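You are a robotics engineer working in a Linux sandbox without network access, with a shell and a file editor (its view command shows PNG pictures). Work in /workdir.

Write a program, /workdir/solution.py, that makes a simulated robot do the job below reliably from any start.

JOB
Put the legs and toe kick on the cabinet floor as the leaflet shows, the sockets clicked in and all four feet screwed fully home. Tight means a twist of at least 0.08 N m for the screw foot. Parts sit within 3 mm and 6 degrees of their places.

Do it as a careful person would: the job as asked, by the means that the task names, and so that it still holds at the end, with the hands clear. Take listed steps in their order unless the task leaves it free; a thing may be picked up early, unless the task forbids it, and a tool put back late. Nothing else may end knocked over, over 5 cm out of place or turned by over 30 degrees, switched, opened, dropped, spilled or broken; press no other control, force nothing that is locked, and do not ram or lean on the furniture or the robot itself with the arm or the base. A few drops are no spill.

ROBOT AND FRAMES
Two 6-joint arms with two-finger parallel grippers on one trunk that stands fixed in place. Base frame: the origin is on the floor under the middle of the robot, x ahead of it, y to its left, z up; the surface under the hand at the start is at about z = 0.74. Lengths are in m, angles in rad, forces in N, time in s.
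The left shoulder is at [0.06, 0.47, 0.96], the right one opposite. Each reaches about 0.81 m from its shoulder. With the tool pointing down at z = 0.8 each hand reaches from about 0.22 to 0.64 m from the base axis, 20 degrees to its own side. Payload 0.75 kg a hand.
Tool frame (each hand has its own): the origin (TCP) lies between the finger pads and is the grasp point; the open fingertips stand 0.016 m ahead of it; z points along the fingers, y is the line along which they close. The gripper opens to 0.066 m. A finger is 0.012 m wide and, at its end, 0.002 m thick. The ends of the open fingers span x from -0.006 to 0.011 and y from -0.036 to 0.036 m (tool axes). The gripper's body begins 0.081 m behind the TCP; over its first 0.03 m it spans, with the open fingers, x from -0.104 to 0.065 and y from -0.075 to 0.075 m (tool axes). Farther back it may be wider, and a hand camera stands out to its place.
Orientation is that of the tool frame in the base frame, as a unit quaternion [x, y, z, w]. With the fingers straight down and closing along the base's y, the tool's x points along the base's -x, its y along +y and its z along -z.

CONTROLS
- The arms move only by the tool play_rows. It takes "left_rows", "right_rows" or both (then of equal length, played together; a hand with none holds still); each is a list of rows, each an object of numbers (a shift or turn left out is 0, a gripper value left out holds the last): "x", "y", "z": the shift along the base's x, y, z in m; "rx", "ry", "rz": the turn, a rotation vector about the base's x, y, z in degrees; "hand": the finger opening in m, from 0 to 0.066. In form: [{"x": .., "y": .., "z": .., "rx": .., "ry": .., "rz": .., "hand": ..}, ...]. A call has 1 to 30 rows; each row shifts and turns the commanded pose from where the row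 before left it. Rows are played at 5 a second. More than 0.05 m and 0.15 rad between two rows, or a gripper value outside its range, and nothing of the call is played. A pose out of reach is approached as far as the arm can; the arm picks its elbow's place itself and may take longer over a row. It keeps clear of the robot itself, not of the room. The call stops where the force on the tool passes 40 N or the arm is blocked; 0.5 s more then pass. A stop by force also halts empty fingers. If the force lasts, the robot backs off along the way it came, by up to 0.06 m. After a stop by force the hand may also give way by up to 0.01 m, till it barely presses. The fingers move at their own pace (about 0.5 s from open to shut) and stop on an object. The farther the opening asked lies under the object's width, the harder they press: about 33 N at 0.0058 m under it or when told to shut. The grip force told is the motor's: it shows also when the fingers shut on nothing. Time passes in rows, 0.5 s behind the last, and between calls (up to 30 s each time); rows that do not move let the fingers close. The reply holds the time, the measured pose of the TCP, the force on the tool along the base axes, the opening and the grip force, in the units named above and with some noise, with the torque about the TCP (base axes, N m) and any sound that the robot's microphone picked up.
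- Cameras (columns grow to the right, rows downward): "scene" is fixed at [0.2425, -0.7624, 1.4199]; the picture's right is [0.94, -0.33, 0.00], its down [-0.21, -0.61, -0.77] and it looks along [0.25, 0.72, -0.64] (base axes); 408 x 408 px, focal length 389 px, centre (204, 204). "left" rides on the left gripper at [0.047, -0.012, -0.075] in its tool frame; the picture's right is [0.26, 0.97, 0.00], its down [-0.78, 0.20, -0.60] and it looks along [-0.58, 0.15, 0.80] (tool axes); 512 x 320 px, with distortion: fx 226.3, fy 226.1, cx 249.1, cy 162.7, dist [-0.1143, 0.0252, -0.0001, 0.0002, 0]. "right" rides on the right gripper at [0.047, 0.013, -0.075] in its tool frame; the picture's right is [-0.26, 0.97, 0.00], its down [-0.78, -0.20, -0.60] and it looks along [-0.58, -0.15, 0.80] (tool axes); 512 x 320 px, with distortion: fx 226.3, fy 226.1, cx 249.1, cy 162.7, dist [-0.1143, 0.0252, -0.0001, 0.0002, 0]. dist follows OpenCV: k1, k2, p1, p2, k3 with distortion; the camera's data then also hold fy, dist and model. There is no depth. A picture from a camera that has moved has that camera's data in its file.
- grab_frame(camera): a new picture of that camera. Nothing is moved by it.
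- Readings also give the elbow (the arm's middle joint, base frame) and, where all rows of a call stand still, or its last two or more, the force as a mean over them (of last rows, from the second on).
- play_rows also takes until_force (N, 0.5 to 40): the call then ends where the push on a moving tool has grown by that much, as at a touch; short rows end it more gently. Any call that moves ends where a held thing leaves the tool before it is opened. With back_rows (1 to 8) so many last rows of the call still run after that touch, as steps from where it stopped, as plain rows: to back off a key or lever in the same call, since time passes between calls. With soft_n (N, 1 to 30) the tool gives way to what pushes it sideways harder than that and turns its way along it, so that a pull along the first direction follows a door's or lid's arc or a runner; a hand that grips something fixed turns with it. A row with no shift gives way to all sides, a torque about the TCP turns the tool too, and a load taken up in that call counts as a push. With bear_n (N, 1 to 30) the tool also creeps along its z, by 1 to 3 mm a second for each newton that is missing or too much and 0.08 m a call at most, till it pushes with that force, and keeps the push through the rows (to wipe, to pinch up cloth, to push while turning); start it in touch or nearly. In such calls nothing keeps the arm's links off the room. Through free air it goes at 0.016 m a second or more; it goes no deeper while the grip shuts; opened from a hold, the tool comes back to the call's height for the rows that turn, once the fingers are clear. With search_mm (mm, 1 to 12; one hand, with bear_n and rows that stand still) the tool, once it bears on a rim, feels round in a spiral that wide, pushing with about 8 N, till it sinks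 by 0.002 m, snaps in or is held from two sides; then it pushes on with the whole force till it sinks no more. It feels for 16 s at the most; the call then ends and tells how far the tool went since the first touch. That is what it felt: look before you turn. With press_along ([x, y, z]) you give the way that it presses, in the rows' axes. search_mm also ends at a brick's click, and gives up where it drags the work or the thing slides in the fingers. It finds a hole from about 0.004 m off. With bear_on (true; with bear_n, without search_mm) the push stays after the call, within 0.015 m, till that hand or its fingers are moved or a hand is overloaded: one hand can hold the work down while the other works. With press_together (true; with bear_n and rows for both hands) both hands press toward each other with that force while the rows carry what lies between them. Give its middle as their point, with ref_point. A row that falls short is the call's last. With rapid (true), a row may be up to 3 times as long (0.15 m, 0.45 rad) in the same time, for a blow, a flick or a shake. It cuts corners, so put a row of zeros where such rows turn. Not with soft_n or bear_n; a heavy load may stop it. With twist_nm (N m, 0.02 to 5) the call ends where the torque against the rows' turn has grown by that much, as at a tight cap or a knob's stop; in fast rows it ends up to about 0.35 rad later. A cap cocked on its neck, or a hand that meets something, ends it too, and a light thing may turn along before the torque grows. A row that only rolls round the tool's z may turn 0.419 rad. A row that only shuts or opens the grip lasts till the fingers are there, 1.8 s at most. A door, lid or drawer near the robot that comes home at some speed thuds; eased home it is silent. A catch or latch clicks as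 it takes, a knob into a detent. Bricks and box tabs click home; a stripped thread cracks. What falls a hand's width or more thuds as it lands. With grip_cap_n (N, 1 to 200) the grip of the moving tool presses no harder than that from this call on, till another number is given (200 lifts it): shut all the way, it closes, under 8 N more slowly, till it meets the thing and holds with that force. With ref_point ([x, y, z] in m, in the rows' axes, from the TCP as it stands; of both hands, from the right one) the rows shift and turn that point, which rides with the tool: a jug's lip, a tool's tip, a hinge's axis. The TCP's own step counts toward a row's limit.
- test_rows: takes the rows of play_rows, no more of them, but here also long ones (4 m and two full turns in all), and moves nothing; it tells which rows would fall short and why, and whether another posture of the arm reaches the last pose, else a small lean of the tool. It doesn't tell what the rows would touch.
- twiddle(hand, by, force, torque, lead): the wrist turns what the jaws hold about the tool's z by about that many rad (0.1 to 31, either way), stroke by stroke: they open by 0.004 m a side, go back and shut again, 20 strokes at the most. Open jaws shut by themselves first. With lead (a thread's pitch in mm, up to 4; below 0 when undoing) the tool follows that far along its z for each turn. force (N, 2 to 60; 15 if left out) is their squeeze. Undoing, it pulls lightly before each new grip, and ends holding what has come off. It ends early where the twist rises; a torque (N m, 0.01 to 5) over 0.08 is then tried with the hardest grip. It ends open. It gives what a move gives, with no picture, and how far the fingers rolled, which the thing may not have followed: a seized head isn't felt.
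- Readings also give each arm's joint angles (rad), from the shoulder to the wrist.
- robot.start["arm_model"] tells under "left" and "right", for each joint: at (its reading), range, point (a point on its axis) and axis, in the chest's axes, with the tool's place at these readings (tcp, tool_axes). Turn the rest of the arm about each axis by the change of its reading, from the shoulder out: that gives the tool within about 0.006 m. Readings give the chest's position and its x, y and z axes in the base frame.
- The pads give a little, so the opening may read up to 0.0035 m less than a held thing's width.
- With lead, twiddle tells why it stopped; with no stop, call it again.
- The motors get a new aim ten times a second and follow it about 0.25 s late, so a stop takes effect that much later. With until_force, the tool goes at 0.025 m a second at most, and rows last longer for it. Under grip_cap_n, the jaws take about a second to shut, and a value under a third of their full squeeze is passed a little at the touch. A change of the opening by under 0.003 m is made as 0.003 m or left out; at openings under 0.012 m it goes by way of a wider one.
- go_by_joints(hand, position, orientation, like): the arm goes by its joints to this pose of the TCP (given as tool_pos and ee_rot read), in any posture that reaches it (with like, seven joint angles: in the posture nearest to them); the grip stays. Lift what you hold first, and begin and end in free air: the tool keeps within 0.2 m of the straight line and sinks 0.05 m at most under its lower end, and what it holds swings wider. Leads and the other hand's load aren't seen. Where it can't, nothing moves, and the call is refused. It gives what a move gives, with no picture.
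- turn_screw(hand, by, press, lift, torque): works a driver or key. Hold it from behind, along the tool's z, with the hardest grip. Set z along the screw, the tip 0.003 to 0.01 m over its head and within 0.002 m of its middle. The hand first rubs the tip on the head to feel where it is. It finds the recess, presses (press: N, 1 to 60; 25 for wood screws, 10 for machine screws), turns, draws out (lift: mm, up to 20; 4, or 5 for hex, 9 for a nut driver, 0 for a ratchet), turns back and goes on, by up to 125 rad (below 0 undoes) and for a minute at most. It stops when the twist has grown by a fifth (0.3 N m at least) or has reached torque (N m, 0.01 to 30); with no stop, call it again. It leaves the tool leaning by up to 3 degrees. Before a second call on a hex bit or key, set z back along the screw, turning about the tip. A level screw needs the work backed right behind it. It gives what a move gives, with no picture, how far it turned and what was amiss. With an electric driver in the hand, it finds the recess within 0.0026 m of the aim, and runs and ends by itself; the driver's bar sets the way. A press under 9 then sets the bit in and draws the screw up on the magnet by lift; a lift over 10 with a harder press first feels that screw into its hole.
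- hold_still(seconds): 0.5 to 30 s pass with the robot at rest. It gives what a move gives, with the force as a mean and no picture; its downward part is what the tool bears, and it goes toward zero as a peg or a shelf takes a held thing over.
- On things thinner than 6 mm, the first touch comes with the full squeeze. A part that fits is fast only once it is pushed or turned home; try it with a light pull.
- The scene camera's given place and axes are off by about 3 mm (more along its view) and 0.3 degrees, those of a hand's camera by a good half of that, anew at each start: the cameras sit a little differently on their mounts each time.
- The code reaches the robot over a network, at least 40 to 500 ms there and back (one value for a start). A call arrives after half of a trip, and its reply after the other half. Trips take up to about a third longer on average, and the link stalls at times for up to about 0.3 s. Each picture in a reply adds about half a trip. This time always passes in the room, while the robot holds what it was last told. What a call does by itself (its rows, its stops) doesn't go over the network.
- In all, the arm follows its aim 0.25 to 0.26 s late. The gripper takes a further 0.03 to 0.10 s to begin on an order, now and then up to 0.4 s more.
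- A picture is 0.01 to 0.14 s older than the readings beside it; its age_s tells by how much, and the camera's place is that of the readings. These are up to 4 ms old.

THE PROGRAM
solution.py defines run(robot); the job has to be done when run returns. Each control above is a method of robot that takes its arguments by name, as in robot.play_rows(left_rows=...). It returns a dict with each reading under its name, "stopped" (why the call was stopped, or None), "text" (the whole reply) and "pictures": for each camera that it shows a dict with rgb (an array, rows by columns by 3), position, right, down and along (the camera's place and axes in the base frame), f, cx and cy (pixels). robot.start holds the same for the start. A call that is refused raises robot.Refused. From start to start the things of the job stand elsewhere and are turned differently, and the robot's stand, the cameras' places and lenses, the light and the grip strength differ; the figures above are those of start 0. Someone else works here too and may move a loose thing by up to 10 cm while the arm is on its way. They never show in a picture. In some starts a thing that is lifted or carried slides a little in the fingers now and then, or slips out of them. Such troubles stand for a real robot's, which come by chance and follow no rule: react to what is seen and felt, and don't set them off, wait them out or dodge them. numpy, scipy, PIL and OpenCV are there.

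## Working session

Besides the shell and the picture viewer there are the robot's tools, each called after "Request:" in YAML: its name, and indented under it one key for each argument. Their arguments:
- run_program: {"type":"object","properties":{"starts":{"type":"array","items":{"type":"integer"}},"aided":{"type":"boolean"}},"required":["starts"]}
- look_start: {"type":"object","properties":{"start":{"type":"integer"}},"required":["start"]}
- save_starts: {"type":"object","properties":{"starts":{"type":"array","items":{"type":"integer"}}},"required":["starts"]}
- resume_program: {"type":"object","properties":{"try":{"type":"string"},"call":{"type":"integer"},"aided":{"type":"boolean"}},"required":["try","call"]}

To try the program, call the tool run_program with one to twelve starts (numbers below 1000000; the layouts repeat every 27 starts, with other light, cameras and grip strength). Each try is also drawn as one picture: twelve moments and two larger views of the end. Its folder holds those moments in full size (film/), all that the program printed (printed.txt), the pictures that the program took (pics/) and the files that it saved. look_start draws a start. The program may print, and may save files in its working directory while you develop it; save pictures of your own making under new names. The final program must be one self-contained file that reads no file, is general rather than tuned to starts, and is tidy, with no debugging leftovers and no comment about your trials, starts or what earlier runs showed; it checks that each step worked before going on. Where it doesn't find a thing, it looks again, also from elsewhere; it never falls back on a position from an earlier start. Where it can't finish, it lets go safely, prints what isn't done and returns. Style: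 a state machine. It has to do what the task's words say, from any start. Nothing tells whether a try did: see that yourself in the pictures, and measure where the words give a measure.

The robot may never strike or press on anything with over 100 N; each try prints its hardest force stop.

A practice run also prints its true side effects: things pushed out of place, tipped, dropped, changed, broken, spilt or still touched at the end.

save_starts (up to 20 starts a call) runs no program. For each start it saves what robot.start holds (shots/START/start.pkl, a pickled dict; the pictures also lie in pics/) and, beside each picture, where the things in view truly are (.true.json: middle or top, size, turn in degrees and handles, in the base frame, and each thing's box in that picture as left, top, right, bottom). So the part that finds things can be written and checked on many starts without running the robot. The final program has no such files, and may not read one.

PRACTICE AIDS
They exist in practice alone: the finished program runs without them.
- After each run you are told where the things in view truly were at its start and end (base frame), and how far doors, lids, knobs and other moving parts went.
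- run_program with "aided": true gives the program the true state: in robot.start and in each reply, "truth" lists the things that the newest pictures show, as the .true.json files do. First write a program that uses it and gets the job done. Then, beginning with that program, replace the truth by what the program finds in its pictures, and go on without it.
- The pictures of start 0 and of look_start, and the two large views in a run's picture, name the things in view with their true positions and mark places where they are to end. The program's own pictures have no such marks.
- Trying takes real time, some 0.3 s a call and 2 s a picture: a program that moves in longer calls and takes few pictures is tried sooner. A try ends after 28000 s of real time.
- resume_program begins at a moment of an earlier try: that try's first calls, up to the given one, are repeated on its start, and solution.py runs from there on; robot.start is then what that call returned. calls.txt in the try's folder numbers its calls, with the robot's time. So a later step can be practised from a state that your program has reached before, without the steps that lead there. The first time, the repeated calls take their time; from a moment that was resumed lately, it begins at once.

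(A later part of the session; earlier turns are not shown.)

```bash
cd /workdir; cat src/70_skills.py
```

```text
# ---------------------------------------------------------------- skills

# Looks at the floor for the calibration: height, tilt, spin, lean.
FLOOR_LOOKS = ((1.05, 10, 0), (1.02, 15, 75), (1.0, 25, 150), (0.94, 0, 30), (0.92, 25, 0), (0.98, 10, -20, 20),
               (1.02, 15, -75), (1.0, 25, -150))
# Looks at an arm's own half of the table: spot, height, tilt, spin.
TABLE_LOOKS = (((0.42, 0.03), 1.05, 10, 0), ((0.62, 0.12), 1.03, 10, -45), ((0.64, 0.30), 1.02, 0, 0),
               ((0.62, 0.44), 1.02, 0, 50), ((0.40, 0.42), 1.04, -15, 0), ((0.38, 0.28), 1.02, 0, 60))
OTHER_LOOKS = (((0.66, 0.0), 1.02, 20, 20), ((0.70, 0.22), 1.0, 10, 70), ((0.56, 0.50), 1.02, 0, -70),
               ((0.32, 0.50), 1.02, -10, -60), ((0.30, 0.12), 1.02, 0, 90))
TABLE_SPOTS = lattice(np.arange(0.2, 0.8, 0.004), np.arange(-0.62, 0.62, 0.004), [TABLE])
PARTS = (SOCKET, LEG, FOOT)
FLOOR_DOUBT = (0.005, 0.005, 0.0015, 0.005, 0.005, 0.03)
# Offsets to try in turn where a thing does not go in.
SEARCH = [0.0004 * max(n - 1, 0) * rot_z(2.4 * n)[0] for n in range(8)]
KICK_SLANT = 0.07
ROLL_RANGE = 2.8
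SCREWING_HEIGHT = FOOT.height + 0.002
TIGHT = 0.1


def level(pose):
    return upright(*pose.p[:2], yaw=pose.yaw)


class Worker:
    """The two arms, the scene as they know it, and what they can do in it."""

    def __init__(self, robot):
        self.robot, self.scene = robot, Scene()
        self.arms = [Arm(robot, "left"), Arm(robot, "right")]
        self.origin = None   # poses of the tool and of the carried thing when that was taken

    # ------------------------------------------------------------ getting about

    def other(self, arm):
        return self.arms[arm is self.arms[0]]

    def travel(self, arm, goal, opening=OPEN):
        """Take a hand and its load to a pose, clear of all known things."""
        body = hand_shape(OPEN).skin
        if arm.carried:
            body = np.vstack([hand_shape(arm.carried.shape.grip_width).skin, arm.carried.skin])
        things = self.scene.things() if self.scene.floor else []
        for _ in range(3):
            path = route(arm, goal, body, things, 0.016 if arm.carried else 0.03)
            if not arm.follow(path, rest=1, hand=None if arm.carried else opening):
                return
            arm.engage()
        raise Trouble(f"the {arm.name} arm is held up")

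    def park(self, arm):
        rest = arm.stance(np.array([0.3, 0.42 * arm.side, 1.02]))
        if length(arm.pose.p - rest.p) > 0.06:
            self.travel(arm, rest)

    def use(self, arm):
        self.park(self.other(arm))

    def approach(self, arm, tool):
        """The last way to a grasp, along the fingers."""
        arm.move(backed(tool, 0.012), step=0.012)
        arm.move(tool, step=0.006, rest=1)
        if arm.settle(tool, within=0.0015) > 0.004:
            raise Trouble(f"the {arm.name} hand did not get to its grasp")

    def grip(self, arm, shape, tool):
        """Go to a grasp and shut the fingers; if they catch on something wider, try a little higher."""
        opening = arm.opening
        for rise in (0, 0.004):
            self.approach(arm, tool.shifted(rise * UP))
            arm.set_fingers(0.0)
            if abs(arm.opening - shape.grip_width) < 0.004:
                return
            if arm.opening < shape.grip_width:
                break
            arm.set_fingers(min(opening, OPEN))
        raise Trouble(f"the {arm.name} hand missed the {shape.name}")

    def let_go(self, arm, opening=OPEN, distance=HOVER):
        arm.carried = None
        arm.set_fingers(opening)
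        path = next(filter(None, (arm.line(arm.pose, backed(arm.pose, distance * share)) for share in (1, 0.6, 0.3))), [])
        arm.follow(path, rest=1)

    # ------------------------------------------------------------ looking

    def look(self, arm):
        return View(arm, self.robot.grab_frame(camera=arm.name)["pictures"][arm.name])

    def look_round(self, looks):
        views = []
        for arm in sorted(self.arms, key=lambda arm: abs(arm.pose.p[1])):
            self.use(arm)
            for (x, y), *angles in looks:
                self.travel(arm, arm.viewpoint((x, y * arm.side), *angles))
                views.append(self.look(arm))
        return views

    def calibrate(self):
        """Look at the floor in many postures and work out the errors of both arms."""
        sightings, floor = [], None
        for arm in self.arms:
            self.use(arm)
            for number, angles in enumerate(FLOOR_LOOKS):
                target = [0.41, 0, 0] if floor is None else floor.p
                self.travel(arm, arm.viewpoint(target + 0.03 * arm.side * np.array([0, 1, 0]), *angles))
                view = self.look(arm)
                guess = floor if sightings and sightings[-1][0].arm is arm else spot_floor([view])
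                fit = fit_floor(view, guess)
                if fit.share > 0.7 and fit.count > 60:
                    sightings.append((view, fit))
                    floor = calibrate(self.arms, sightings, guess if floor is None else floor)
            if sum(view.arm is arm for view, _ in sightings) < len(FLOOR_LOOKS) - 2:
                raise Trouble("the cabinet floor was not seen well")
        views = [view for view, _ in sightings]
        for view in views:
            view.update()
        self.scene.floor = Thing(FLOOR, floor)
        behind = (floor @ FLOOR.skin)[:, 0].max()
        self.scene.rack = Thing(Shape("rack", [Box([0, -0.16, 0], [0.09, 0.16, 0.03])]), upright(behind + 0.002, floor.p[1]))
        return views

    def take_stock(self, views=()):
        """Find the floor, the toe kick and all loose parts; what is missing is sought from elsewhere."""
        views = list(views)
        for looks in (TABLE_LOOKS, OTHER_LOOKS):
            views += self.look_round(looks)
            if self.read_scene(views):
                return

    def read_scene(self, views):
        """Bring the scene up to date from these pictures; tells whether everything was found."""
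        scene = self.scene
        scene.table = scene.table or spot_table(views)
        for guess in (lambda: scene.floor.pose, lambda: spot_floor(views)):
            scene.floor.pose = guess()
            images = [view.hiding(view.colour[..., 0], scene.built()) for view in views]
            fit = Fit(FLOOR, scene.floor.pose, views, images, LEVEL_TWISTS, (0.01, 0.01, 0.05), (8, 5, 3, 2))
            if fit.share > 0.55:
                scene.floor.pose = fit.pose
                break
        else:
            return False
        complete, scene.kick, scene.loose = True, None, []
        if not scene.kick_hung:
            pose = spot_kick(views, scene.built())
            scene.kick, complete = pose and Thing(KICK, pose), pose is not None
        others, spots = scene.built() + scene.movable(), scene.supports(TABLE_SPOTS)
        for part in PARTS:
            seats = [scene.mounted(part, hole).pose.p + rise * UP for hole in scene.open_holes(part) for rise in (0, 0.008)]
            wanted = len(scene.open_holes(part))
            found = spot_parts(part, views, others, np.vstack([spots] + seats), wanted)
            scene.loose += found
            complete &= len(found) == wanted
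        return complete

    def see_floor(self, view):
        """The floor's pose as this view has it, which is what counts for the hand that took it."""
        scene = self.scene
        fit = fit_floor(view, scene.floor.pose, scene.built() + scene.movable(), FLOOR_DOUBT)
        if fit.share < 0.6 or fit.count < 25:
            raise Trouble("the cabinet floor is not where it was")
        scene.floor.pose = level(fit.pose)
        return fit.pose

    def see_carried(self, view):
        carried = view.arm.carried
        pose = fit_carried(view, carried)
        if pose is None:
            raise Trouble(f"the {carried.shape.name} sits badly in the hand")
        carried.pose = pose
        view.cover(Thing(carried.shape, view.tool @ pose))

    def check_surroundings(self, view, place):
        """Make sure that no unknown part stands near a place."""
        spots = self.scene.supports(place + lattice(*[np.arange(-0.06, 0.061, 0.004)] * 2, [0]))
        for part in PARTS:
            if spot_parts(part, [view], self.scene.built() + self.scene.movable(), spots, 1):
                raise Trouble(f"a {part.name} has been moved")

    # ------------------------------------------------------------ small parts

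    def pick(self, arm, thing, tool):
        scene, grasp = self.scene, thing.pose.inverse @ tool
        self.use(arm)
        for _ in range(3):
            self.travel(arm, backed(thing.pose @ grasp))
            view, others = self.look(arm), scene.built() + scene.movable(but=thing)
            spots = thing.pose.p + lattice(*[np.arange(-0.024, 0.025, 0.002)] * 2, [0])
            found = spot_parts(thing.shape, [view], others, spots, 1, least=0.2)
            if not found:
                raise Trouble(f"the {thing.shape.name} is not where it was")
            moved, thing.pose = length(found[0].pose.p - thing.pose.p), found[0].pose
            if moved < 0.008:
                break
            if effort(arm, thing.pose @ grasp, OPEN, scene.things(but=thing), 0.02) == np.inf:
                raise Trouble(f"the {thing.shape.name} needs another grasp")
        self.check_surroundings(view, thing.pose.p)
        self.grip(arm, thing.shape, thing.pose @ grasp)
        scene.loose.remove(thing)
        held = arm.pose.inverse @ thing.pose
        arm.carried = Thing(thing.shape, held.shifted([0, -(held @ grasp.p)[1], 0]))
        self.origin = thing.pose @ grasp, thing.pose
        arm.move(arm.pose.shifted(0.02 * UP), step=0.01)

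    def presenting(self, arm, place):
        """The tool pose that stands the carried part at a place, turned no more than needed."""
        part = arm.pose @ arm.carried.pose
        return Pose(place.p, matrix_of(np.cross(part.R[:, 2], place.R[:, 2])) @ part.R) @ arm.carried.pose.inverse

    def set_down(self, arm, tool, place, checked=True):
        self.travel(arm, tool.shifted(0.02 * UP))
        view = self.look(arm)
        if checked:
            self.see_carried(view)
            self.check_surroundings(view, place.p)
        else:
            arm.carried.pose = fit_carried(view, arm.carried) or arm.carried.pose
        tool, part = self.presenting(arm, place), arm.carried.shape
        arm.move(tool.shifted(0.008 * UP), step=0.008, rest=1)
        arm.lower(tool.shifted(-0.003 * UP), arm.carried.pose.p)
        self.let_go(arm)
        self.scene.loose.append(Thing(part, place))

    def move_part(self, thing, arm, pick, rest):
        place = Pose((rest @ pick.inverse @ thing.pose).p)
        self.pick(arm, thing, pick)
        self.set_down(arm, rest, place)

    def seating(self, arm, part, hole, grasp):
        """The tool pose that holds a part in its seat, turned so that the camera looks across the floor."""
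        scene = self.scene
        cost, tool = best_turn(arm, scene.mounted(part, hole).pose, grasp, scene.things(but_hole=hole),
                               SEAT_DEPTH[part] + 0.02, scene.floor.pose.R @ unit(HOLES[hole]))
        if cost == np.inf:
            raise Trouble(f"the seat of a {part.name} is out of reach")
        return tool

    def insert(self, arm, hole):
        """Put the carried part into its seat over a hole; a socket is pressed until it clicks."""
        scene, part = self.scene, arm.carried.shape
        seat, depth = scene.seat(part, hole), SEAT_DEPTH[part]
        self.travel(arm, self.seating(arm, part, hole, arm.carried.pose.inverse).shifted((depth + 0.018) * UP))
        for offset in SEARCH:
            view = self.look(arm)
            self.see_carried(view)
            tool, tip = self.presenting(arm, self.see_floor(view) @ seat).shifted(offset), arm.carried.pose.p
            arm.move(tool.shifted((depth + 0.010) * UP), step=0.008, rest=1)
            arm.settle(tool.shifted((depth + 0.007) * UP), tip, tries=2)
            if self.push_home(arm, tool, arm.lower(tool, tip)):
                break
            arm.press(0)
            arm.move(tool.shifted((depth + 0.016) * UP), step=0.008, rest=1)
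        else:
            raise Trouble(f"the {part.name} does not go in")
        arm.press(0)
        scene.placed.add((part, hole))
        self.let_go(arm)
        self.check_seated(arm, part, hole)

    def push_home(self, arm, tool, left):
        """Press the carried part down what is left of its way; tells whether it got there."""
        part = arm.carried.shape
        if part is SOCKET:
            arm.heard = ""
            for force in (10, 18, 25, 31):
                if arm.press(force) or "snap" in arm.heard:
                    break
            return "snap" in arm.heard
        if left > SEAT_DEPTH[part] - 0.004:
            return False
        arm.press(5)
        return arm.pose.p[2] - tool.p[2] < 0.004

    def check_seated(self, arm, part, hole):
        """Look whether a part is in its seat; returns that seat as this hand sees it."""
        scene, view = self.scene, self.look(arm)
        seat = self.see_floor(view) @ scene.seat(part, hole)
        fit = fit_part(part, seat, [view], scene.built(but_hole=hole), (0.002, 0.002, 0.004))
        if fit.share < 0.35 or length(fit.pose.p - seat.p) > 0.005:
            if part is not SOCKET and not scene.turned[hole]:
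                scene.placed.remove((part, hole))
            raise Trouble(f"the {part.name} is not in its seat")
        return seat

    def screw(self, arm, hole):
        """Turn a foot home, stroke by stroke. It is pressed down so that its leg does not turn along."""
        scene = self.scene
        self.use(arm)
        above = backed(self.seating(arm, FOOT, hole, part_grasp(FOOT)))
        self.travel(arm, above)
        self.check_seated(arm, FOOT, hole)
        for _ in range(8):
            arm.roll(-ROLL_RANGE)
            seat = scene.mounted(FOOT, hole).pose
            fit = fit_part(FOOT, seat, [self.look(arm)])
            if fit.share < 0.5:
                raise Trouble("a foot is not in its seat")
            shift, lean = (fit.pose.p - seat.p) * [1, 1, 0], matrix_of(np.cross(UP, arm.pose.R[:, 2]))
            scene.floor.pose = scene.floor.pose.shifted(shift)
            self.grip(arm, FOOT, Pose(seat.p + shift + SCREWING_HEIGHT * UP, lean @ arm.pose.R))
            tight = self.stroke(arm, hole)
            self.let_go(arm)
            arm.engage()
            if tight:
                self.travel(arm, above)
                self.check_seated(arm, FOOT, hole)
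                scene.tight.add(hole)
                return
        raise Trouble("a foot does not get tight")

    def stroke(self, arm, hole):
        """Turn the gripped foot as far as the wrist goes; tells whether it has become tight."""
        turned, begin = self.scene.turned, arm.q[5]
        stopped = arm.turn_pressing(17 if turned[hole] < THREAD_TURN else 21, [ROLL_RANGE - 0.5], TIGHT)
        turned[hole] += arm.q[5] - begin
        tight = "torque" in (stopped or "") and turned[hole] > THREAD_TURN - 0.5
        if tight:
            arm.turn_pressing(21, np.linspace(arm.q[5], min(arm.q[5] + 0.6, ROLL_RANGE), 12), 1.25 * TIGHT)
        arm.press(0)
        return tight

    # ------------------------------------------------------------ the floor

    def lead_floor(self, arm, hole, grasp, way):
        """Slide and turn the floor by a socket that is clicked in."""
        scene = self.scene
        self.use(arm)
        self.travel(arm, backed(scene.floor.pose @ grasp))
        expected = scene.floor.pose
        seen = self.see_floor(self.look(arm))
        if length(seen.p - expected.p) > 0.01:
            raise Trouble("the cabinet floor has been moved")
        self.grip(arm, SOCKET, seen @ grasp)
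        lift = (arm.pose.p[2] + 0.001 - (way[0] @ grasp).p[2]) * UP
        arm.follow([arm.chain.solve((pose @ grasp).shifted(lift)) for pose in way], rest=2)
        scene.floor.pose = level(arm.pose @ grasp.inverse)
        arm.press(0)
        self.let_go(arm)
        view, pivot = self.look(arm), Pose(HOLES[hole])
        guesses = [scene.floor.pose @ pivot @ Pose([0, 0, 0], rot_z(turn)) @ pivot.inverse for turn in np.arange(-4, 5) * 0.07]
        scene.floor.pose = level(max((fit_floor(view, guess) for guess in guesses), key=lambda fit: fit.count).pose)
        self.see_floor(view)

    # ------------------------------------------------------------ the toe kick

    def grip_kick(self, arm, grasp):
        scene, kick = self.scene, self.scene.kick
        self.use(arm)
        views = []
        for pose in (arm.viewpoint(kick.pose @ (grasp.p * [0.6, 0, 0]), 0.98, 10, -20), backed(kick.pose @ grasp)):
            self.travel(arm, pose, kick_opening(grasp) if views else OPEN)
            views.append(self.look(arm))
            fit = fit_kick(kick.pose, views, scene.built() + scene.loose)
            if fit.share < 0.5:
                raise Trouble("the toe kick is not where it was")
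            kick.pose = fit.pose
        self.grip(arm, KICK, kick.pose @ grasp)

    def pick_kick(self, arm, grasp, held):
        self.grip_kick(arm, grasp)
        self.origin = self.scene.kick.pose @ grasp, self.scene.kick.pose
        self.scene.kick, arm.carried = None, Thing(KICK, held.inverse)
        arm.move(arm.pose.shifted(0.05 * UP), step=0.01)

    def slide_kick(self, arm, grasp, way):
        kick = self.scene.kick
        self.grip_kick(arm, grasp)
        held = arm.pose.inverse @ kick.pose
        if arm.move(arm.pose.shifted(kick.pose.R @ way[0].R.T @ (way[-1].p - way[0].p) + 0.001 * UP), step=0.01, rest=2):
            raise Trouble("the toe kick does not slide")
        kick.pose = level(arm.pose @ held)
        self.let_go(arm, KICK_OPENING)

    def stand_kick(self, arm, place):
        tool = place @ arm.carried.pose.inverse
        self.travel(arm, tool.shifted(0.06 * UP))
        arm.move(tool.shifted(0.02 * UP), step=0.008, rest=1)
        arm.lower(tool.shifted(-0.004 * UP), arm.carried.pose.p)
        self.let_go(arm, KICK_OPENING)
        self.scene.kick = Thing(KICK, place)

    def watch_kick(self, arm, posts):
        """Look at the carried toe kick with both cameras; returns its pose, true to the floor."""
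        scene, watcher, views = self.scene, self.other(arm), []
        kick = Thing(KICK, arm.pose @ arm.carried.pose)
        for post in sorted(posts, key=lambda post: length(post.p - watcher.pose.p)):
            if length(watcher.pose.p - post.p) > 0.02:
                self.travel(watcher, post)
            view = self.look(watcher)
            view.cover(Thing(hand_shape(KICK.grip_width), arm.pose))
            floor = fit_floor(view, scene.floor.pose, scene.built() + scene.loose + [kick], FLOOR_DOUBT)
            if floor.share < 0.6:
                raise Trouble("the cabinet floor is not where it was")
            view.pose = scene.floor.pose @ floor.pose.inverse @ view.pose
            views.append(view)
        fit = fit_held_kick(views, arm.pose, kick.pose, scene.built())
        if fit.share < 0.5:
            raise Trouble("the toe kick sits badly in the hand")
        arm.carried.pose = arm.pose.inverse @ fit.pose
        return fit.pose

    def hang_kick(self, arm):
        """Lower the carried toe kick over the front legs, aslant, so that its rings go on one by one."""
        scene = self.scene
        seat, posts = scene.floor.pose @ KICK_SEAT, watching_posts(scene, self.other(arm))
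        tops = seat @ RING_MOUTHS + KICK_RISE * UP

        def tool(ring, first):
            """The tool pose that puts a ring's mouth on its leg, the first ring being the lower."""
            R = seat.R @ rot_y(KICK_SLANT * np.sign(RING_MOUTHS[first, 0]))
            return Pose(tops[ring] - R @ RING_MOUTHS[ring], R) @ arm.carried.pose.inverse

        first = reach_to(arm, tops).argmin()
        self.travel(arm, tool(first, first).shifted(0.02 * UP))
        tries = {0: iter(SEARCH), 1: iter(SEARCH)}
        while not (on := (self.watch_kick(arm, posts) @ RING_MOUTHS - tops)[:, 2] < -0.003).all():
            first = on.argmax() if on.any() else first
            ring = 1 - first if on.any() else first
            offset = next(tries[ring], None)
            if offset is None:
                raise Trouble("the toe kick does not go over the legs")
            goal, tip = tool(ring, first).shifted(offset), arm.carried.pose @ RING_MOUTHS[ring]
            if (arm.pose @ tip - tops[ring])[2] < 0.004:
                arm.move(arm.pose.shifted(0.006 * UP), step=0.004, rest=1)
            arm.move(goal.shifted(0.009 * UP), step=0.008, rest=1)
            arm.settle(goal.shifted(0.007 * UP), tip, tries=2)
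            arm.lower(goal.shifted(-0.008 * UP), tip)
        goal = seat @ arm.carried.pose.inverse
        arm.move(goal.shifted((KICK_RISE - 0.02) * UP), step=0.004, rest=1)
        arm.lower(goal.shifted(-0.002 * UP), arm.carried.pose.p, 0.007)
        arm.press(5)
        arm.press(0)
        scene.kick_hung = True
        self.let_go(arm, KICK_OPENING)
        self.park(self.other(arm))
```

```bash
cd /workdir; cat src/80_job.py; cat dev/harness.py; cat mk.py
```

```text
# ---------------------------------------------------------------- the state machine

class State(Enum):
    CALIBRATE = auto()
    SOCKETS = auto()
    LEGS = auto()
    KICK = auto()
    FEET = auto()
    CHECK = auto()
    RECOVER = auto()
    GIVE_UP = auto()
    DONE = auto()


class Job(Worker):
    """Each state's method does one piece of work and returns the next state."""

    MOST_TROUBLES, MOST_STEPS = 14, 120

    def __init__(self, robot):
        super().__init__(robot)
        self.state, self.troubles, self.steps = State.CALIBRATE, 0, 0

    def run(self):
        while self.state is not State.DONE:
            self.step()

    def step(self):
        handler = getattr(self, "on_" + self.state.name.lower())
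        self.steps += 1
        try:
            self.state = handler()
        except (Trouble, self.robot.Refused) as trouble:
            print(f"{self.state.name}: {trouble}")
            self.troubles += 1
            self.state = State.DONE if self.state is State.GIVE_UP else State.RECOVER
        if self.state is not State.DONE and (self.troubles > self.MOST_TROUBLES or self.steps > self.MOST_STEPS):
            self.state = State.GIVE_UP

    def next_stage(self):
        """The first of the leaflet's steps that is not finished."""
        scene = self.scene
        for unfinished, state in ((scene.open_holes(SOCKET), State.SOCKETS), (scene.open_holes(LEG), State.LEGS),
                                  (not scene.kick_hung, State.KICK), (len(scene.tight) < 4, State.FEET)):
            if unfinished:
                return state
        return State.CHECK

    def on_calibrate(self):
        for arm in self.arms:
            arm.engage()
        self.take_stock(self.calibrate())
        return self.next_stage()

    def on_sockets(self):
        self.work_on(SOCKET)
        return self.next_stage()

    def on_legs(self):
        self.work_on(LEG)
        return self.next_stage()

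    def on_kick(self):
        if self.scene.kick is None:
            raise Trouble("the toe kick is not found")
        if not self.bring_floor_near():
            plan = plan_hanging(self.scene, hanging_grasps(self.scene, self.arms), self.scene.kick.pose)
            if plan is None:
                self.stage_kick()
            else:
                _, arm, grasp = plan
                self.pick_kick(arm, grasp, grasp)
                self.hang_kick(arm)
        return self.next_stage()

    def on_feet(self):
        loose = [hole for hole in range(4) if (FOOT, hole) in self.scene.placed and hole not in self.scene.tight]
        if loose:
            self.screw(self.arm_for(loose[0]), loose[0])
        else:
            self.work_on(FOOT)
        return self.next_stage()

    def on_check(self):
        for arm in self.arms:
            self.park(arm)
        return State.DONE

    def on_recover(self):
        for arm in self.arms:
            self.free_hand(arm)
        if self.scene.floor is None:
            return State.CALIBRATE
        self.take_stock()
        return self.next_stage()

    def on_give_up(self):
        return State.DONE

    # ------------------------------------------------------------ choosing what to do

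    def free_hand(self, arm):
        """Get a hand away from the work, empty; what it carries goes back to where it was taken."""
        if not arm.carried:
            if arm.pose.p[2] < TABLE + 0.2:
                self.let_go(arm)
            return arm.engage()
        arm.move(arm.pose.shifted(0.02 * UP), step=0.008, rest=1)
        arm.engage()
        if arm.carried.shape is KICK:
            return self.stand_kick(arm, self.origin[1])
        return self.set_down(arm, *self.origin, checked=False)

    def arm_for(self, hole):
        return min(self.arms, key=lambda arm: reach_to(arm, self.scene.floor.pose @ HOLES[hole]))

    def work_on(self, part):
        """Put in one part of a kind, or do what has to come first."""
        scene = self.scene
        spots = {hole: scene.floor.pose @ HOLES[hole] for hole in scene.open_holes(part)}
        holes = [hole for hole, spot in spots.items() if reach_to(self.arm_for(hole), spot) < EASY_REACH + 0.01]
        if (part is not SOCKET or not holes) and self.bring_floor_near():
            return None
        loose = [thing for thing in scene.loose if thing.shape is part]
        if not loose:
            raise Trouble(f"a {part.name} is not found")
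        pairs = sorted(product(loose, holes or spots), key=lambda pair: length(pair[0].pose.p - spots[pair[1]]))
        for thing, hole in pairs:
            arm = self.arm_for(hole)
            cost, tool = best_turn(arm, thing.pose, part_grasp(part), scene.things(but=thing))
            if cost < 2:
                self.pick(arm, thing, tool)
                return self.insert(arm, hole)
        for thing, hole in pairs:
            plan = plan_move(scene, self.arms, thing, self.arm_for(hole), spots[hole])
            if plan:
                return self.move_part(thing, *plan)
        if self.bring_floor_near():
            return None
        for thing in loose:
            blockers, room = in_the_way(scene, self.arms, thing)
            if blockers:
                return self.move_aside(blockers, room)
        raise Trouble(f"no {part.name} can be reached")

    def bring_floor_near(self):
        """Do one thing toward having all holes in easy reach; False if they already are."""
        scene = self.scene
        if worst_reach(self.arms, scene.floor.pose) < EASY_REACH + 0.01:
            return False
        way, blockers = plan_floor(scene, self.arms)
        if blockers:
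            self.move_aside(blockers, [Thing(FLOOR, pose) for pose in way[::-2]])
            return True
        handle = way and plan_handle(scene, self.arms, way)
        if not handle:
            raise Trouble("the cabinet floor cannot be brought into reach")
        self.lead_floor(*handle, way)
        return True

    def move_aside(self, blockers, keep_out):
        for thing in blockers:
            plan = thing.shape is not KICK and plan_move(self.scene, self.arms, thing, keep_out=keep_out)
            if plan:
                return self.move_part(thing, *plan)
        if self.scene.kick not in blockers:
            raise Trouble("a part that is in the way cannot be moved")
        return self.stage_kick(keep_out)

    def stage_kick(self, keep_out=()):
        """Bring the toe kick toward a place where a hand can take it by its middle, or make room for that.

        A rack lets it lean only a little, so a far toe kick is rather drawn by its end than taken aslant.
        """
        scene, slight = self.scene, (0, -5, 5)
        picks = kick_picks(scene, self.arms, (0, 0.03, 0.06), slight)
        slide = not picks and plan_kick_slide(scene, kick_picks(scene, self.arms, [0.147], slight))
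        if slide:
            lane = [Thing(KICK, pose) for pose in slide[-1][::-3]]
            blockers = [thing for thing in scene.loose if gap(thing.skin + 0.02 * UP, lane) < 0.008]
            return self.move_aside(blockers, lane) if blockers else self.slide_kick(*slide)
        picks = picks or kick_picks(scene, self.arms, (0, 0.025, 0.045, 0.06), (-16, 16, -24, 24, -32, 32, -40, 40, -46, 46))
        plan = picks and plan_kick_move(scene, self.arms, picks, keep_out)
        if not plan:
            raise Trouble("the toe kick cannot be brought into reach")
        arm, grasp, held, place, blockers = plan
        if blockers:
            return self.move_aside(blockers, [Thing(KICK, place)])
        self.pick_kick(arm, grasp, held)
        return self.stand_kick(arm, place)


def run(robot):
    Job(robot).run()


# ================================================================ development harness
import pickle as _pk, time as _time, os as _os, traceback as _tb
np.set_printoptions(precision=1, suppress=True, linewidth=200)
_SH = {"cabinet floor": FLOOR, "socket": SOCKET, "leg": LEG, "foot": FOOT, "toe kick": KICK}
_TN = {"socket": "leg socket", "leg": "cabinet leg", "foot": "screw foot", "toe kick": "toe kick", "cabinet floor": "cabinet floor"}
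_LOG = open("log.txt", "w")
_print = print
_depth = [0]


def L(*a):
    _print("  " * _depth[0] + " ".join(str(x) for x in a), file=_LOG, flush=True)


def print(*a):
    _print(*a); L("PRINT", *a)


class Proxy:
    def __init__(s, robot, n=0):
        s.r, s.start, s.Refused, s.n, s.truth, s.clock = robot, robot.start, robot.Refused, n, robot.start.get("truth"), 0
        s.f = open("log.pkl", "wb"); _pk.dump(("start", n, {}, dict(robot.start)), s.f)

    def __getattr__(s, name):
        def call(**k):
            try:
                rep = getattr(s.r, name)(**k)
            except s.Refused as e:
                L("REFUSED", name, e); raise
            s.n += 1; s.clock = rep.get("clock", s.clock)
            if rep.get("truth"): s.truth = rep["truth"]
            _pk.dump((name, s.n, k, dict(rep)), s.f); s.f.flush()
            extra = [l for l in rep["text"].split("\n") if "heard" in l or "short" in l or "reach" in l]
            if name != "grab_frame":
                a = "left" if "left_rows" in k or k.get("hand") == "left" else "right"
                rows = k.get(a + "_rows", [])
                if VERBOSE or rep["stopped"] or extra:
                    L("#%d t%.0f" % (s.n, s.clock), a[0], len(rows), {x: y for x, y in k.items() if "rows" not in x and name == "play_rows"} or "", "p", np.array(rep[a + "_tool_pos"]) * 1e3,
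                      "F", np.array(rep.get(a + "_mean force", rep[a + "_contact_force"])), "M", np.array(rep[a + "_moment"]) * 100,
                      "o%.1f" % (rep[a + "_opening"] * 1e3), rep["stopped"] or "", *extra)
            else:
                s.pic = s.n
            return rep
        return call


def _P(p): return None if p is None else (p.p, p.R)
def _T(t): return None if t is None else (t.shape.name, _P(t.pose))
def _t(d): return None if d is None else Thing(_SH[d[0]], Pose(*d[1]))


def export(job):
    sc = job.scene
    return dict(state=job.state.name, table=sc.table and (sc.table.middle-sc.table.half,sc.table.middle+sc.table.half), origin=job.origin and [_P(p) for p in job.origin], floor=_T(sc.floor), kick=_T(sc.kick), rack=sc.rack and _P(sc.rack.pose), loose=[_T(t) for t in sc.loose],
                placed=[(p.name, h) for p, h in sc.placed], tight=set(sc.tight), hung=sc.kick_hung, turned=list(sc.turned),
                arms=[dict(errors=a.chain.errors, mat=a.mat, carried=_T(a.carried), q=a.q, opening=a.opening, mount=_P(a.mount), aim=a.aim, lead=a.lead) for a in job.arms])


def restore(job, d):
    sc = job.scene; sc.table = Box(*(d.get("table") or ([.25,-.6,0],[1,.6,2]))); job.origin = d.get("origin") and tuple(Pose(*p) for p in d["origin"])
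    job.state = State[d["state"]]; sc.floor, sc.kick, sc.loose = _t(d["floor"]), _t(d["kick"]), [_t(t) for t in d["loose"]]
    sc.rack = d["rack"] and Thing(Shape("rack", [Box([0, -0.16, 0], [0.09, 0.16, 0.03])]), Pose(*d["rack"]))
    sc.placed = {(_SH[n], h) for n, h in d["placed"]}; sc.tight = set(d.get("tight", ())); sc.kick_hung = d["hung"]; sc.turned = d.get("turned", [0.0] * 4)
    for a, e in zip(job.arms, d["arms"]):
        a.chain = Chain(a.side, e["errors"]); a.mat, a.carried, a.q, a.opening, a.mount, a.aim, a.lead = e["mat"], _t(e["carried"]), e["q"], e["opening"], Pose(*e["mount"]), e["aim"], e["lead"]


def _fmt(x):
    if isinstance(x, Arm): return x.name[0].upper()
    if isinstance(x, Thing): return "%s@%s" % (x.shape.name, _fmt(x.pose))
    if isinstance(x, Pose): return "<%s y%.1f l%.1f>" % (x.p * 1e3, np.degrees(x.yaw), np.degrees(min(x.lean, np.pi - x.lean)))
    if isinstance(x, Shape): return x.name
    if isinstance(x, Fit): return "%s share %.2f n %d" % (_fmt(x.pose), x.share, x.count)
    if isinstance(x, View): return "view"
    if isinstance(x, np.ndarray): return str(x * 1e3)
    if isinstance(x, (list, tuple)): return "[%d]" % len(x) if len(x) > 4 else "[" + ",".join(map(_fmt, x)) + "]"
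    if isinstance(x, float): return '%.1f' % (x * 1e3)
    return str(x)


def _traced(owner, name, quiet=False):
    get, put = (owner.__getitem__, owner.__setitem__) if isinstance(owner, dict) else (lambda n: getattr(owner, n), lambda n, v: setattr(owner, n, v))
    try: f = get(name)
    except (KeyError, AttributeError): return

    def g(*a, **k):
        if not quiet: L(">", name, *[_fmt(x) for x in a if not isinstance(x, Worker)], "#%d" % _PX.n)
        _depth[0] += 1
        try:
            r = f(*a, **k)
        finally:
            _depth[0] -= 1
        if r is not None or quiet: L("  =" if not quiet else "=" + name + "#%d" % _PX.n, _fmt(r))
        return r
    put(name, g)


for _n in TRACED: _traced(Job, _n)
for _n in QUIET: _traced(globals(), _n, True); _traced(Arm, _n, True)


def run(robot):
    global _PX
    d = None
    if RESUME:
        n, d = [c for c in _pk.load(open("/workdir/runs/%s/ck.pkl" % RESUME[0], "rb")) if c[0] == RESUME[1]][-1]
        if "pictures" not in robot.start or len(robot.start["pictures"]) < 3:
            robot.start["pictures"] = load_start(RESUME[0])["pictures"]
    _PX = Proxy(robot, RESUME[1] if RESUME else 0)
    job, cks, t0 = Job(_PX), [], _time.process_time()
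    if d: restore(job, d)
    while job.state is not State.DONE:
        cks.append((_PX.n, export(job))); _pk.dump(cks, open("ck.pkl", "wb"))
        L("STEP", job.state.name, "call", _PX.n, "t%.0f cpu%.0f" % (_PX.clock, _time.process_time() - t0))
        if STOP(job): break
        try:
            job.step()
        except Exception:
            L(_tb.format_exc()); raise
    L("END call", _PX.n, "t%.0f cpu%.0f" % (_PX.clock, _time.process_time() - t0))
    _print("troubles", job.troubles, "calls", _PX.n)


def load_start(name):
    return _pk.load(open("/workdir/runs/%s/log.pkl" % name, "rb"))[3]
"""mk.py [clean] [resume=RUN:CALL] [stop=expr] [v] [extra=file]"""
import sys,glob
o=dict(a.split('=',1) if '=' in a else (a,'1') for a in sys.argv[1:])
s='\n\n'.join(open(f).read().strip('\n')+'\n' for f in sorted(glob.glob('/workdir/src/*.py')))
if 'clean' not in o:
    r=o.get('resume'); r=r and (r.split(':')[0],int(r.split(':')[1]))
    s+='\nRESUME=%r\nVERBOSE=%r\nSTOP=lambda job:%s\n'%(r,'v' in o,o.get('stop','False'))
    s+='TRACED="pick set_down insert push_home check_seated screw stroke lead_floor slide_kick pick_kick stand_kick hang_kick watch_kick take_stock read_scene approach".split()\n'
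    s+='QUIET="fit_floor fit_carried fit_part fit_held_kick spot_kick settle lower".split()\n'
    if 'extra' in o: s+=open(o['extra']).read()
    s+=open('/workdir/dev/harness.py').read()
open('/workdir/solution.py','w').write(s)
```

```bash
cd /workdir; cat src/10_geometry.py src/20_shapes.py
```

```text
"""Fit four sockets, four legs, the toe kick and four screw feet to the cabinet floor.

The hand cameras find the things, and the floor's known outline serves to calibrate the arms.
A state machine (class Job) then works through the leaflet's steps and checks each of them.
Units are metres, radians and newtons; poses are in the base frame unless named otherwise.
"""
from enum import Enum, auto
from functools import lru_cache
from itertools import islice, product

import cv2
import numpy as np
from scipy.optimize import least_squares
from scipy.spatial.transform import Rotation

TABLE = 0.74
UP = np.array([0.0, 0.0, 1.0])
DOWN = np.diag([-1.0, 1.0, -1.0])


class Trouble(Exception):
    """A step did not work; the state machine takes stock and tries again."""


# ---------------------------------------------------------------- poses

def rot_x(angle):
    c, s = np.cos(angle), np.sin(angle)
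    return np.array([[1, 0, 0], [0, c, -s], [0, s, c]])


def rot_y(angle):
    c, s = np.cos(angle), np.sin(angle)
    return np.array([[c, 0, s], [0, 1, 0], [-s, 0, c]])


def rot_z(angle):
    c, s = np.cos(angle), np.sin(angle)
    return np.array([[c, -s, 0], [s, c, 0], [0, 0, 1]])


def matrix_of(turn):
    return cv2.Rodrigues(np.array(turn, float))[0]


def turn_of(matrix):
    return Rotation.from_matrix(matrix).as_rotvec()


def length(vectors):
    return np.linalg.norm(vectors, axis=-1)


def unit(vectors):
    return vectors / np.maximum(length(vectors), 1e-12)[..., None]


def wrap(angle):
    return (angle + np.pi) % (2 * np.pi) - np.pi


def circle(count):
    """Level unit vectors, evenly spread."""
    angles = np.arange(count) * 2 * np.pi / count
    return np.c_[np.cos(angles), np.sin(angles), np.zeros(count)]


def lattice(*axes):
    """All combinations of the values given for each coordinate."""
    return np.stack(np.meshgrid(*axes, indexing="ij"), -1).reshape(-1, len(axes)).astype(float)


class Pose:
    """A place p and an orientation R; `pose @ x` carries another pose or points along."""

    def __init__(self, p, R=np.eye(3)):
        self.p, self.R = np.array(p, float), R

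    def __matmul__(self, other):
        if isinstance(other, Pose):
            return Pose(self @ other.p, self.R @ other.R)
        return np.asarray(other) @ self.R.T + self.p

    @property
    def inverse(self):
        return Pose(-self.R.T @ self.p, self.R.T)

    @property
    def yaw(self):
        return np.arctan2(self.R[1, 0], self.R[0, 0])

    @property
    def lean(self):
        """Angle between the own z axis and the vertical."""
        return np.arccos(np.clip(self.R[2, 2], -1, 1))

    def shifted(self, shift):
        return Pose(self.p + shift, self.R)

    def nudged(self, twist):
        """Shifted by twist[:3] and turned about its own origin by twist[3:]."""
        return Pose(self.p + twist[:3], matrix_of(twist[3:]) @ self.R)

    def way_to(self, other):
        return np.r_[other.p - self.p, turn_of(other.R @ self.R.T)]


def upright(x, y, z=TABLE, yaw=0.0):
    return Pose([x, y, z], rot_z(yaw))


# ---------------------------------------------------------------- shapes

class Cylinder:
    def __init__(self, radius, low, high, x=0.0, y=0.0):
        self.radius, self.half = radius, (high - low) / 2
        self.middle = np.array([x, y, (low + high) / 2])
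        levels = np.linspace(-self.half, self.half, 2 + int(self.half / 0.008))
        self.skin = np.vstack([self.middle + circle(16) * radius + z * UP for z in levels])

    def distance(self, points):
        d = points - self.middle
        return box_distance(np.stack([length(d[..., :2]) - self.radius, abs(d[..., 2]) - self.half], -1))

    def crossed(self, eye, rays):
        """Which of the rays from the eye meet the solid."""
        eye = eye - self.middle
        square = (rays[:, :2] ** 2).sum(1) + 1e-18
        nearest = -(rays[:, :2] @ eye[:2]) / square
        room = nearest ** 2 - (eye[:2] @ eye[:2] - self.radius ** 2) / square
        chord = np.sqrt(np.maximum(room, 0))
        caps = (np.array([[-self.half], [self.half]]) - eye[2]) / (rays[:, 2] + 1e-12)
        return np.maximum(nearest - chord, caps.min(0)) < np.minimum(nearest + chord, caps.max(0))

    def edges(self, eye):
        """Points of the silhouette, their tangents and directions that lead out of the solid."""
        eye, around, found = eye - self.middle, circle(48), []
        for sign in (-1, 1):
            rim = around * self.radius + sign * self.half * UP
            keep = (around @ eye > self.radius) != (sign * eye[2] > self.half)
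            found.append((rim[keep], np.cross(UP, around[keep]), around[keep] + sign * UP))
        if length(eye[:2]) > 1.05 * self.radius:
            levels = np.arange(0.002 - self.half, self.half - 0.001, 0.003)[:, None]
            for sign in (-1, 1):
                out = rot_z(sign * np.arccos(self.radius / length(eye[:2]))) @ unit(eye * [1, 1, 0])
                side = out * self.radius + levels * UP
                found.append((side, 0 * side + UP, 0 * side + out))
        points, tangents, outward = map(np.vstack, zip(*found))
        return points + self.middle, tangents, outward


class Box:
    def __init__(self, low, high):
        self.middle, self.half = np.add(low, high) / 2, np.subtract(high, low) / 2
        self.skin = self.middle + lattice(*[np.linspace(-h, h, 2 + int(h / 0.01)) for h in self.half])

    def distance(self, points):
        return box_distance(abs(points - self.middle) - self.half)

    def crossed(self, eye, rays):
        walls = (np.array([-self.half, self.half])[:, None] + self.middle - eye) / (rays + 1e-12)
        return walls.min(0).max(1) < walls.max(0).min(1)

    def edges(self, eye):
        eye, axes, found = eye - self.middle, np.eye(3), []
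        for along, first, second in product(range(3), (-1, 1), (-1, 1)):
            i, j = (along + 1) % 3, (along + 2) % 3
            if (first * eye[i] > self.half[i]) != (second * eye[j] > self.half[j]):
                out = first * axes[i] + second * axes[j]
                steps = np.arange(0.003 - self.half[along], self.half[along] - 0.002, 0.004)[:, None]
                edge = out * self.half + steps * axes[along]
                found.append((edge, 0 * edge + axes[along], 0 * edge + out))
        points, tangents, outward = map(np.vstack, zip(*found))
        return points + self.middle, tangents, outward


def box_distance(beyond):
    """Signed distance, from how far a point lies beyond each pair of faces."""
    return length(np.maximum(beyond, 0)) + np.minimum(beyond.max(-1), 0)


def across(eye, points, tangents, outward):
    """For edge points, the outward direction square to both the edge and the line of sight."""
    normals = unit(np.cross(tangents, points - eye))
    return normals * np.sign((normals * outward).sum(1))[:, None]


class Shape:
    """A union of boxes and upright cylinders, with its origin at the bottom."""

    def __init__(self, name, pieces, grip_width=0.0, ribs=0.0):
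        self.name, self.pieces, self.grip_width = name, pieces, grip_width
        self.ribs = ribs   # how far the true outline strays from that of the pieces
        self.skin = np.vstack([piece.skin for piece in pieces])
        self.height = self.skin[:, 2].max()
        self.radius = length(self.skin[:, :2]).max()

    def distance(self, points):
        return np.min([piece.distance(points) for piece in self.pieces], 0)

    def outline(self, eye):
        """The silhouette as seen from the eye: points and outward normals."""
        points, tangents, outward = map(np.vstack, zip(*[piece.edges(eye) for piece in self.pieces]))
        normals = across(eye, points, tangents, outward)
        rays = points + 0.0007 * normals - eye
        free = ~np.any([piece.crossed(eye, rays) for piece in self.pieces], 0)
        return points[free], normals[free]


HOLES = np.array([[-0.11, -0.05, 0], [0.11, -0.05, 0], [-0.11, 0.08, 0], [0.11, 0.08, 0]])
FLOOR_HALF = np.array([0.152, 0.12, 0.0])
FLOOR_THICKNESS = 0.018
HOLE_RADIUS = 0.0146


class FloorShape(Shape):
    """The floor, told by the edges of its top face; its FRONT edge lies toward -y."""

    def __init__(self):
        super().__init__("cabinet floor", [Box(-FLOOR_HALF, FLOOR_HALF + FLOOR_THICKNESS * UP)])
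        points, outward = [], []
        for sign in (-1, 1):
            for side, out in ((lattice(np.arange(-0.146, 0.147, 0.004), [sign * FLOOR_HALF[1]], [0]), [0, sign, 0]),
                              (lattice([sign * FLOOR_HALF[0]], np.arange(-0.114, 0.115, 0.004), [0]), [sign, 0, 0])):
                points.append(side)
                outward.append(0 * side + out)
        for hole in HOLES:
            points.append(hole + HOLE_RADIUS * circle(32))
            outward.append(-circle(32))
        self.rim, self.outward = np.vstack(points) + FLOOR_THICKNESS * UP, np.vstack(outward)

    def outline(self, eye):
        return self.rim, across(eye, self.rim, np.cross(UP, self.outward), self.outward)


class Part(Shape):
    """A small round part: (radius, low, high) steps along its axis, and a bore in its top."""

    def __init__(self, name, steps, bore, grip_height, ribs=0.0):
        super().__init__(name, [Cylinder(*step) for step in steps], 2 * steps[-1][0], ribs)
        self.bore, self.grip_height = bore, grip_height

    def outline(self, eye):
        points, normals = super().outline(eye)
        if self.bore and eye[2] > self.height:
            rim = self.bore * circle(32) + self.height * UP
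            points = np.vstack([points, rim])
            normals = np.vstack([normals, across(eye, rim, np.cross(UP, circle(32)), circle(32))])
        return points, normals


class Taper:
    """The hull between two sets of corners; it only serves as something that moves."""

    def __init__(self, first, second):
        self.skin = np.linspace(first, second, 7).reshape(-1, 3)


def fingers(opening):
    """Blade and knuckle of both fingers, in the tool frame."""
    def section(half_width, inner, outer, z, sign):
        return lattice([-half_width, 0, half_width], sign * (opening / 2 + np.array([inner, outer])), [z])

    return [Taper(section(*first, sign), section(*second, sign)) for sign in (-1, 1) for first, second in (
        ((0.0065, 0.0005, 0.0027, 0.0172), (0.021, 0.002, 0.021, -0.045)),
        ((0.027, 0.002, 0.024, -0.046), (0.027, 0.002, 0.024, -0.08)))]


@lru_cache
def hand_shape(opening):
    return Shape("hand", fingers(opening) + [
        Box([-0.025, -0.075, -0.1], [0.025, 0.075, -0.078]), Box([0.03, -0.035, -0.095], [0.065, 0.035, -0.072]),
        Box([-0.104, -0.025, -0.14], [-0.03, 0.025, -0.095]), Box([-0.04, -0.029, -0.23], [0.04, 0.029, -0.1])])


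class Thing:
    """A shape at a pose."""

    def __init__(self, shape, pose):
        self.shape, self.pose = shape, pose

    @property
    def skin(self):
        return self.pose @ self.shape.skin

    def distance(self, points):
        return self.shape.distance(self.pose.inverse @ points)


RING_OFFSET, RING_LOW, RING_HIGH = 0.0365, 0.044, 0.058

FLOOR = FloorShape()
SOCKET = Part("socket", [(0.014, 0, 0.010), (0.028, 0.010, 0.015), (0.020, 0.015, 0.041)], 0.0165, 0.040)
LEG = Part("leg", [(0.016, 0, 0.085)], 0.0125, 0.070)
FOOT = Part("foot", [(0.011, 0, 0.018), (0.0224, 0.018, 0.034)], 0, 0.033, ribs=0.0013)
KICK = Shape("toe kick", [Box([-0.152, -0.006, 0], [0.152, 0.006, 0.082])]
             + [Cylinder(0.0215, RING_LOW, RING_HIGH, x, RING_OFFSET) for x in HOLES[:2, 0]], 0.012)

# Where each kind of part ends up, over its hole in the floor's frame, and how deep it goes in.
SEAT_HEIGHT = {SOCKET: 0.008, LEG: 0.023, FOOT: 0.099}
SEAT_DEPTH = {SOCKET: 0.010, LEG: 0.026, FOOT: 0.009}
THREAD_LENGTH, THREAD_TURN = 0.009, 6 * np.pi
KICK_SEAT = Pose([0, HOLES[0, 1] - RING_OFFSET, FLOOR_THICKNESS])
KICK_RISE = SEAT_HEIGHT[LEG] + LEG.height - FLOOR_THICKNESS - RING_LOW   # where its rings leave the legs
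RING_MOUTHS = np.array([[x, RING_OFFSET, RING_LOW] for x in HOLES[:2, 0]])
```

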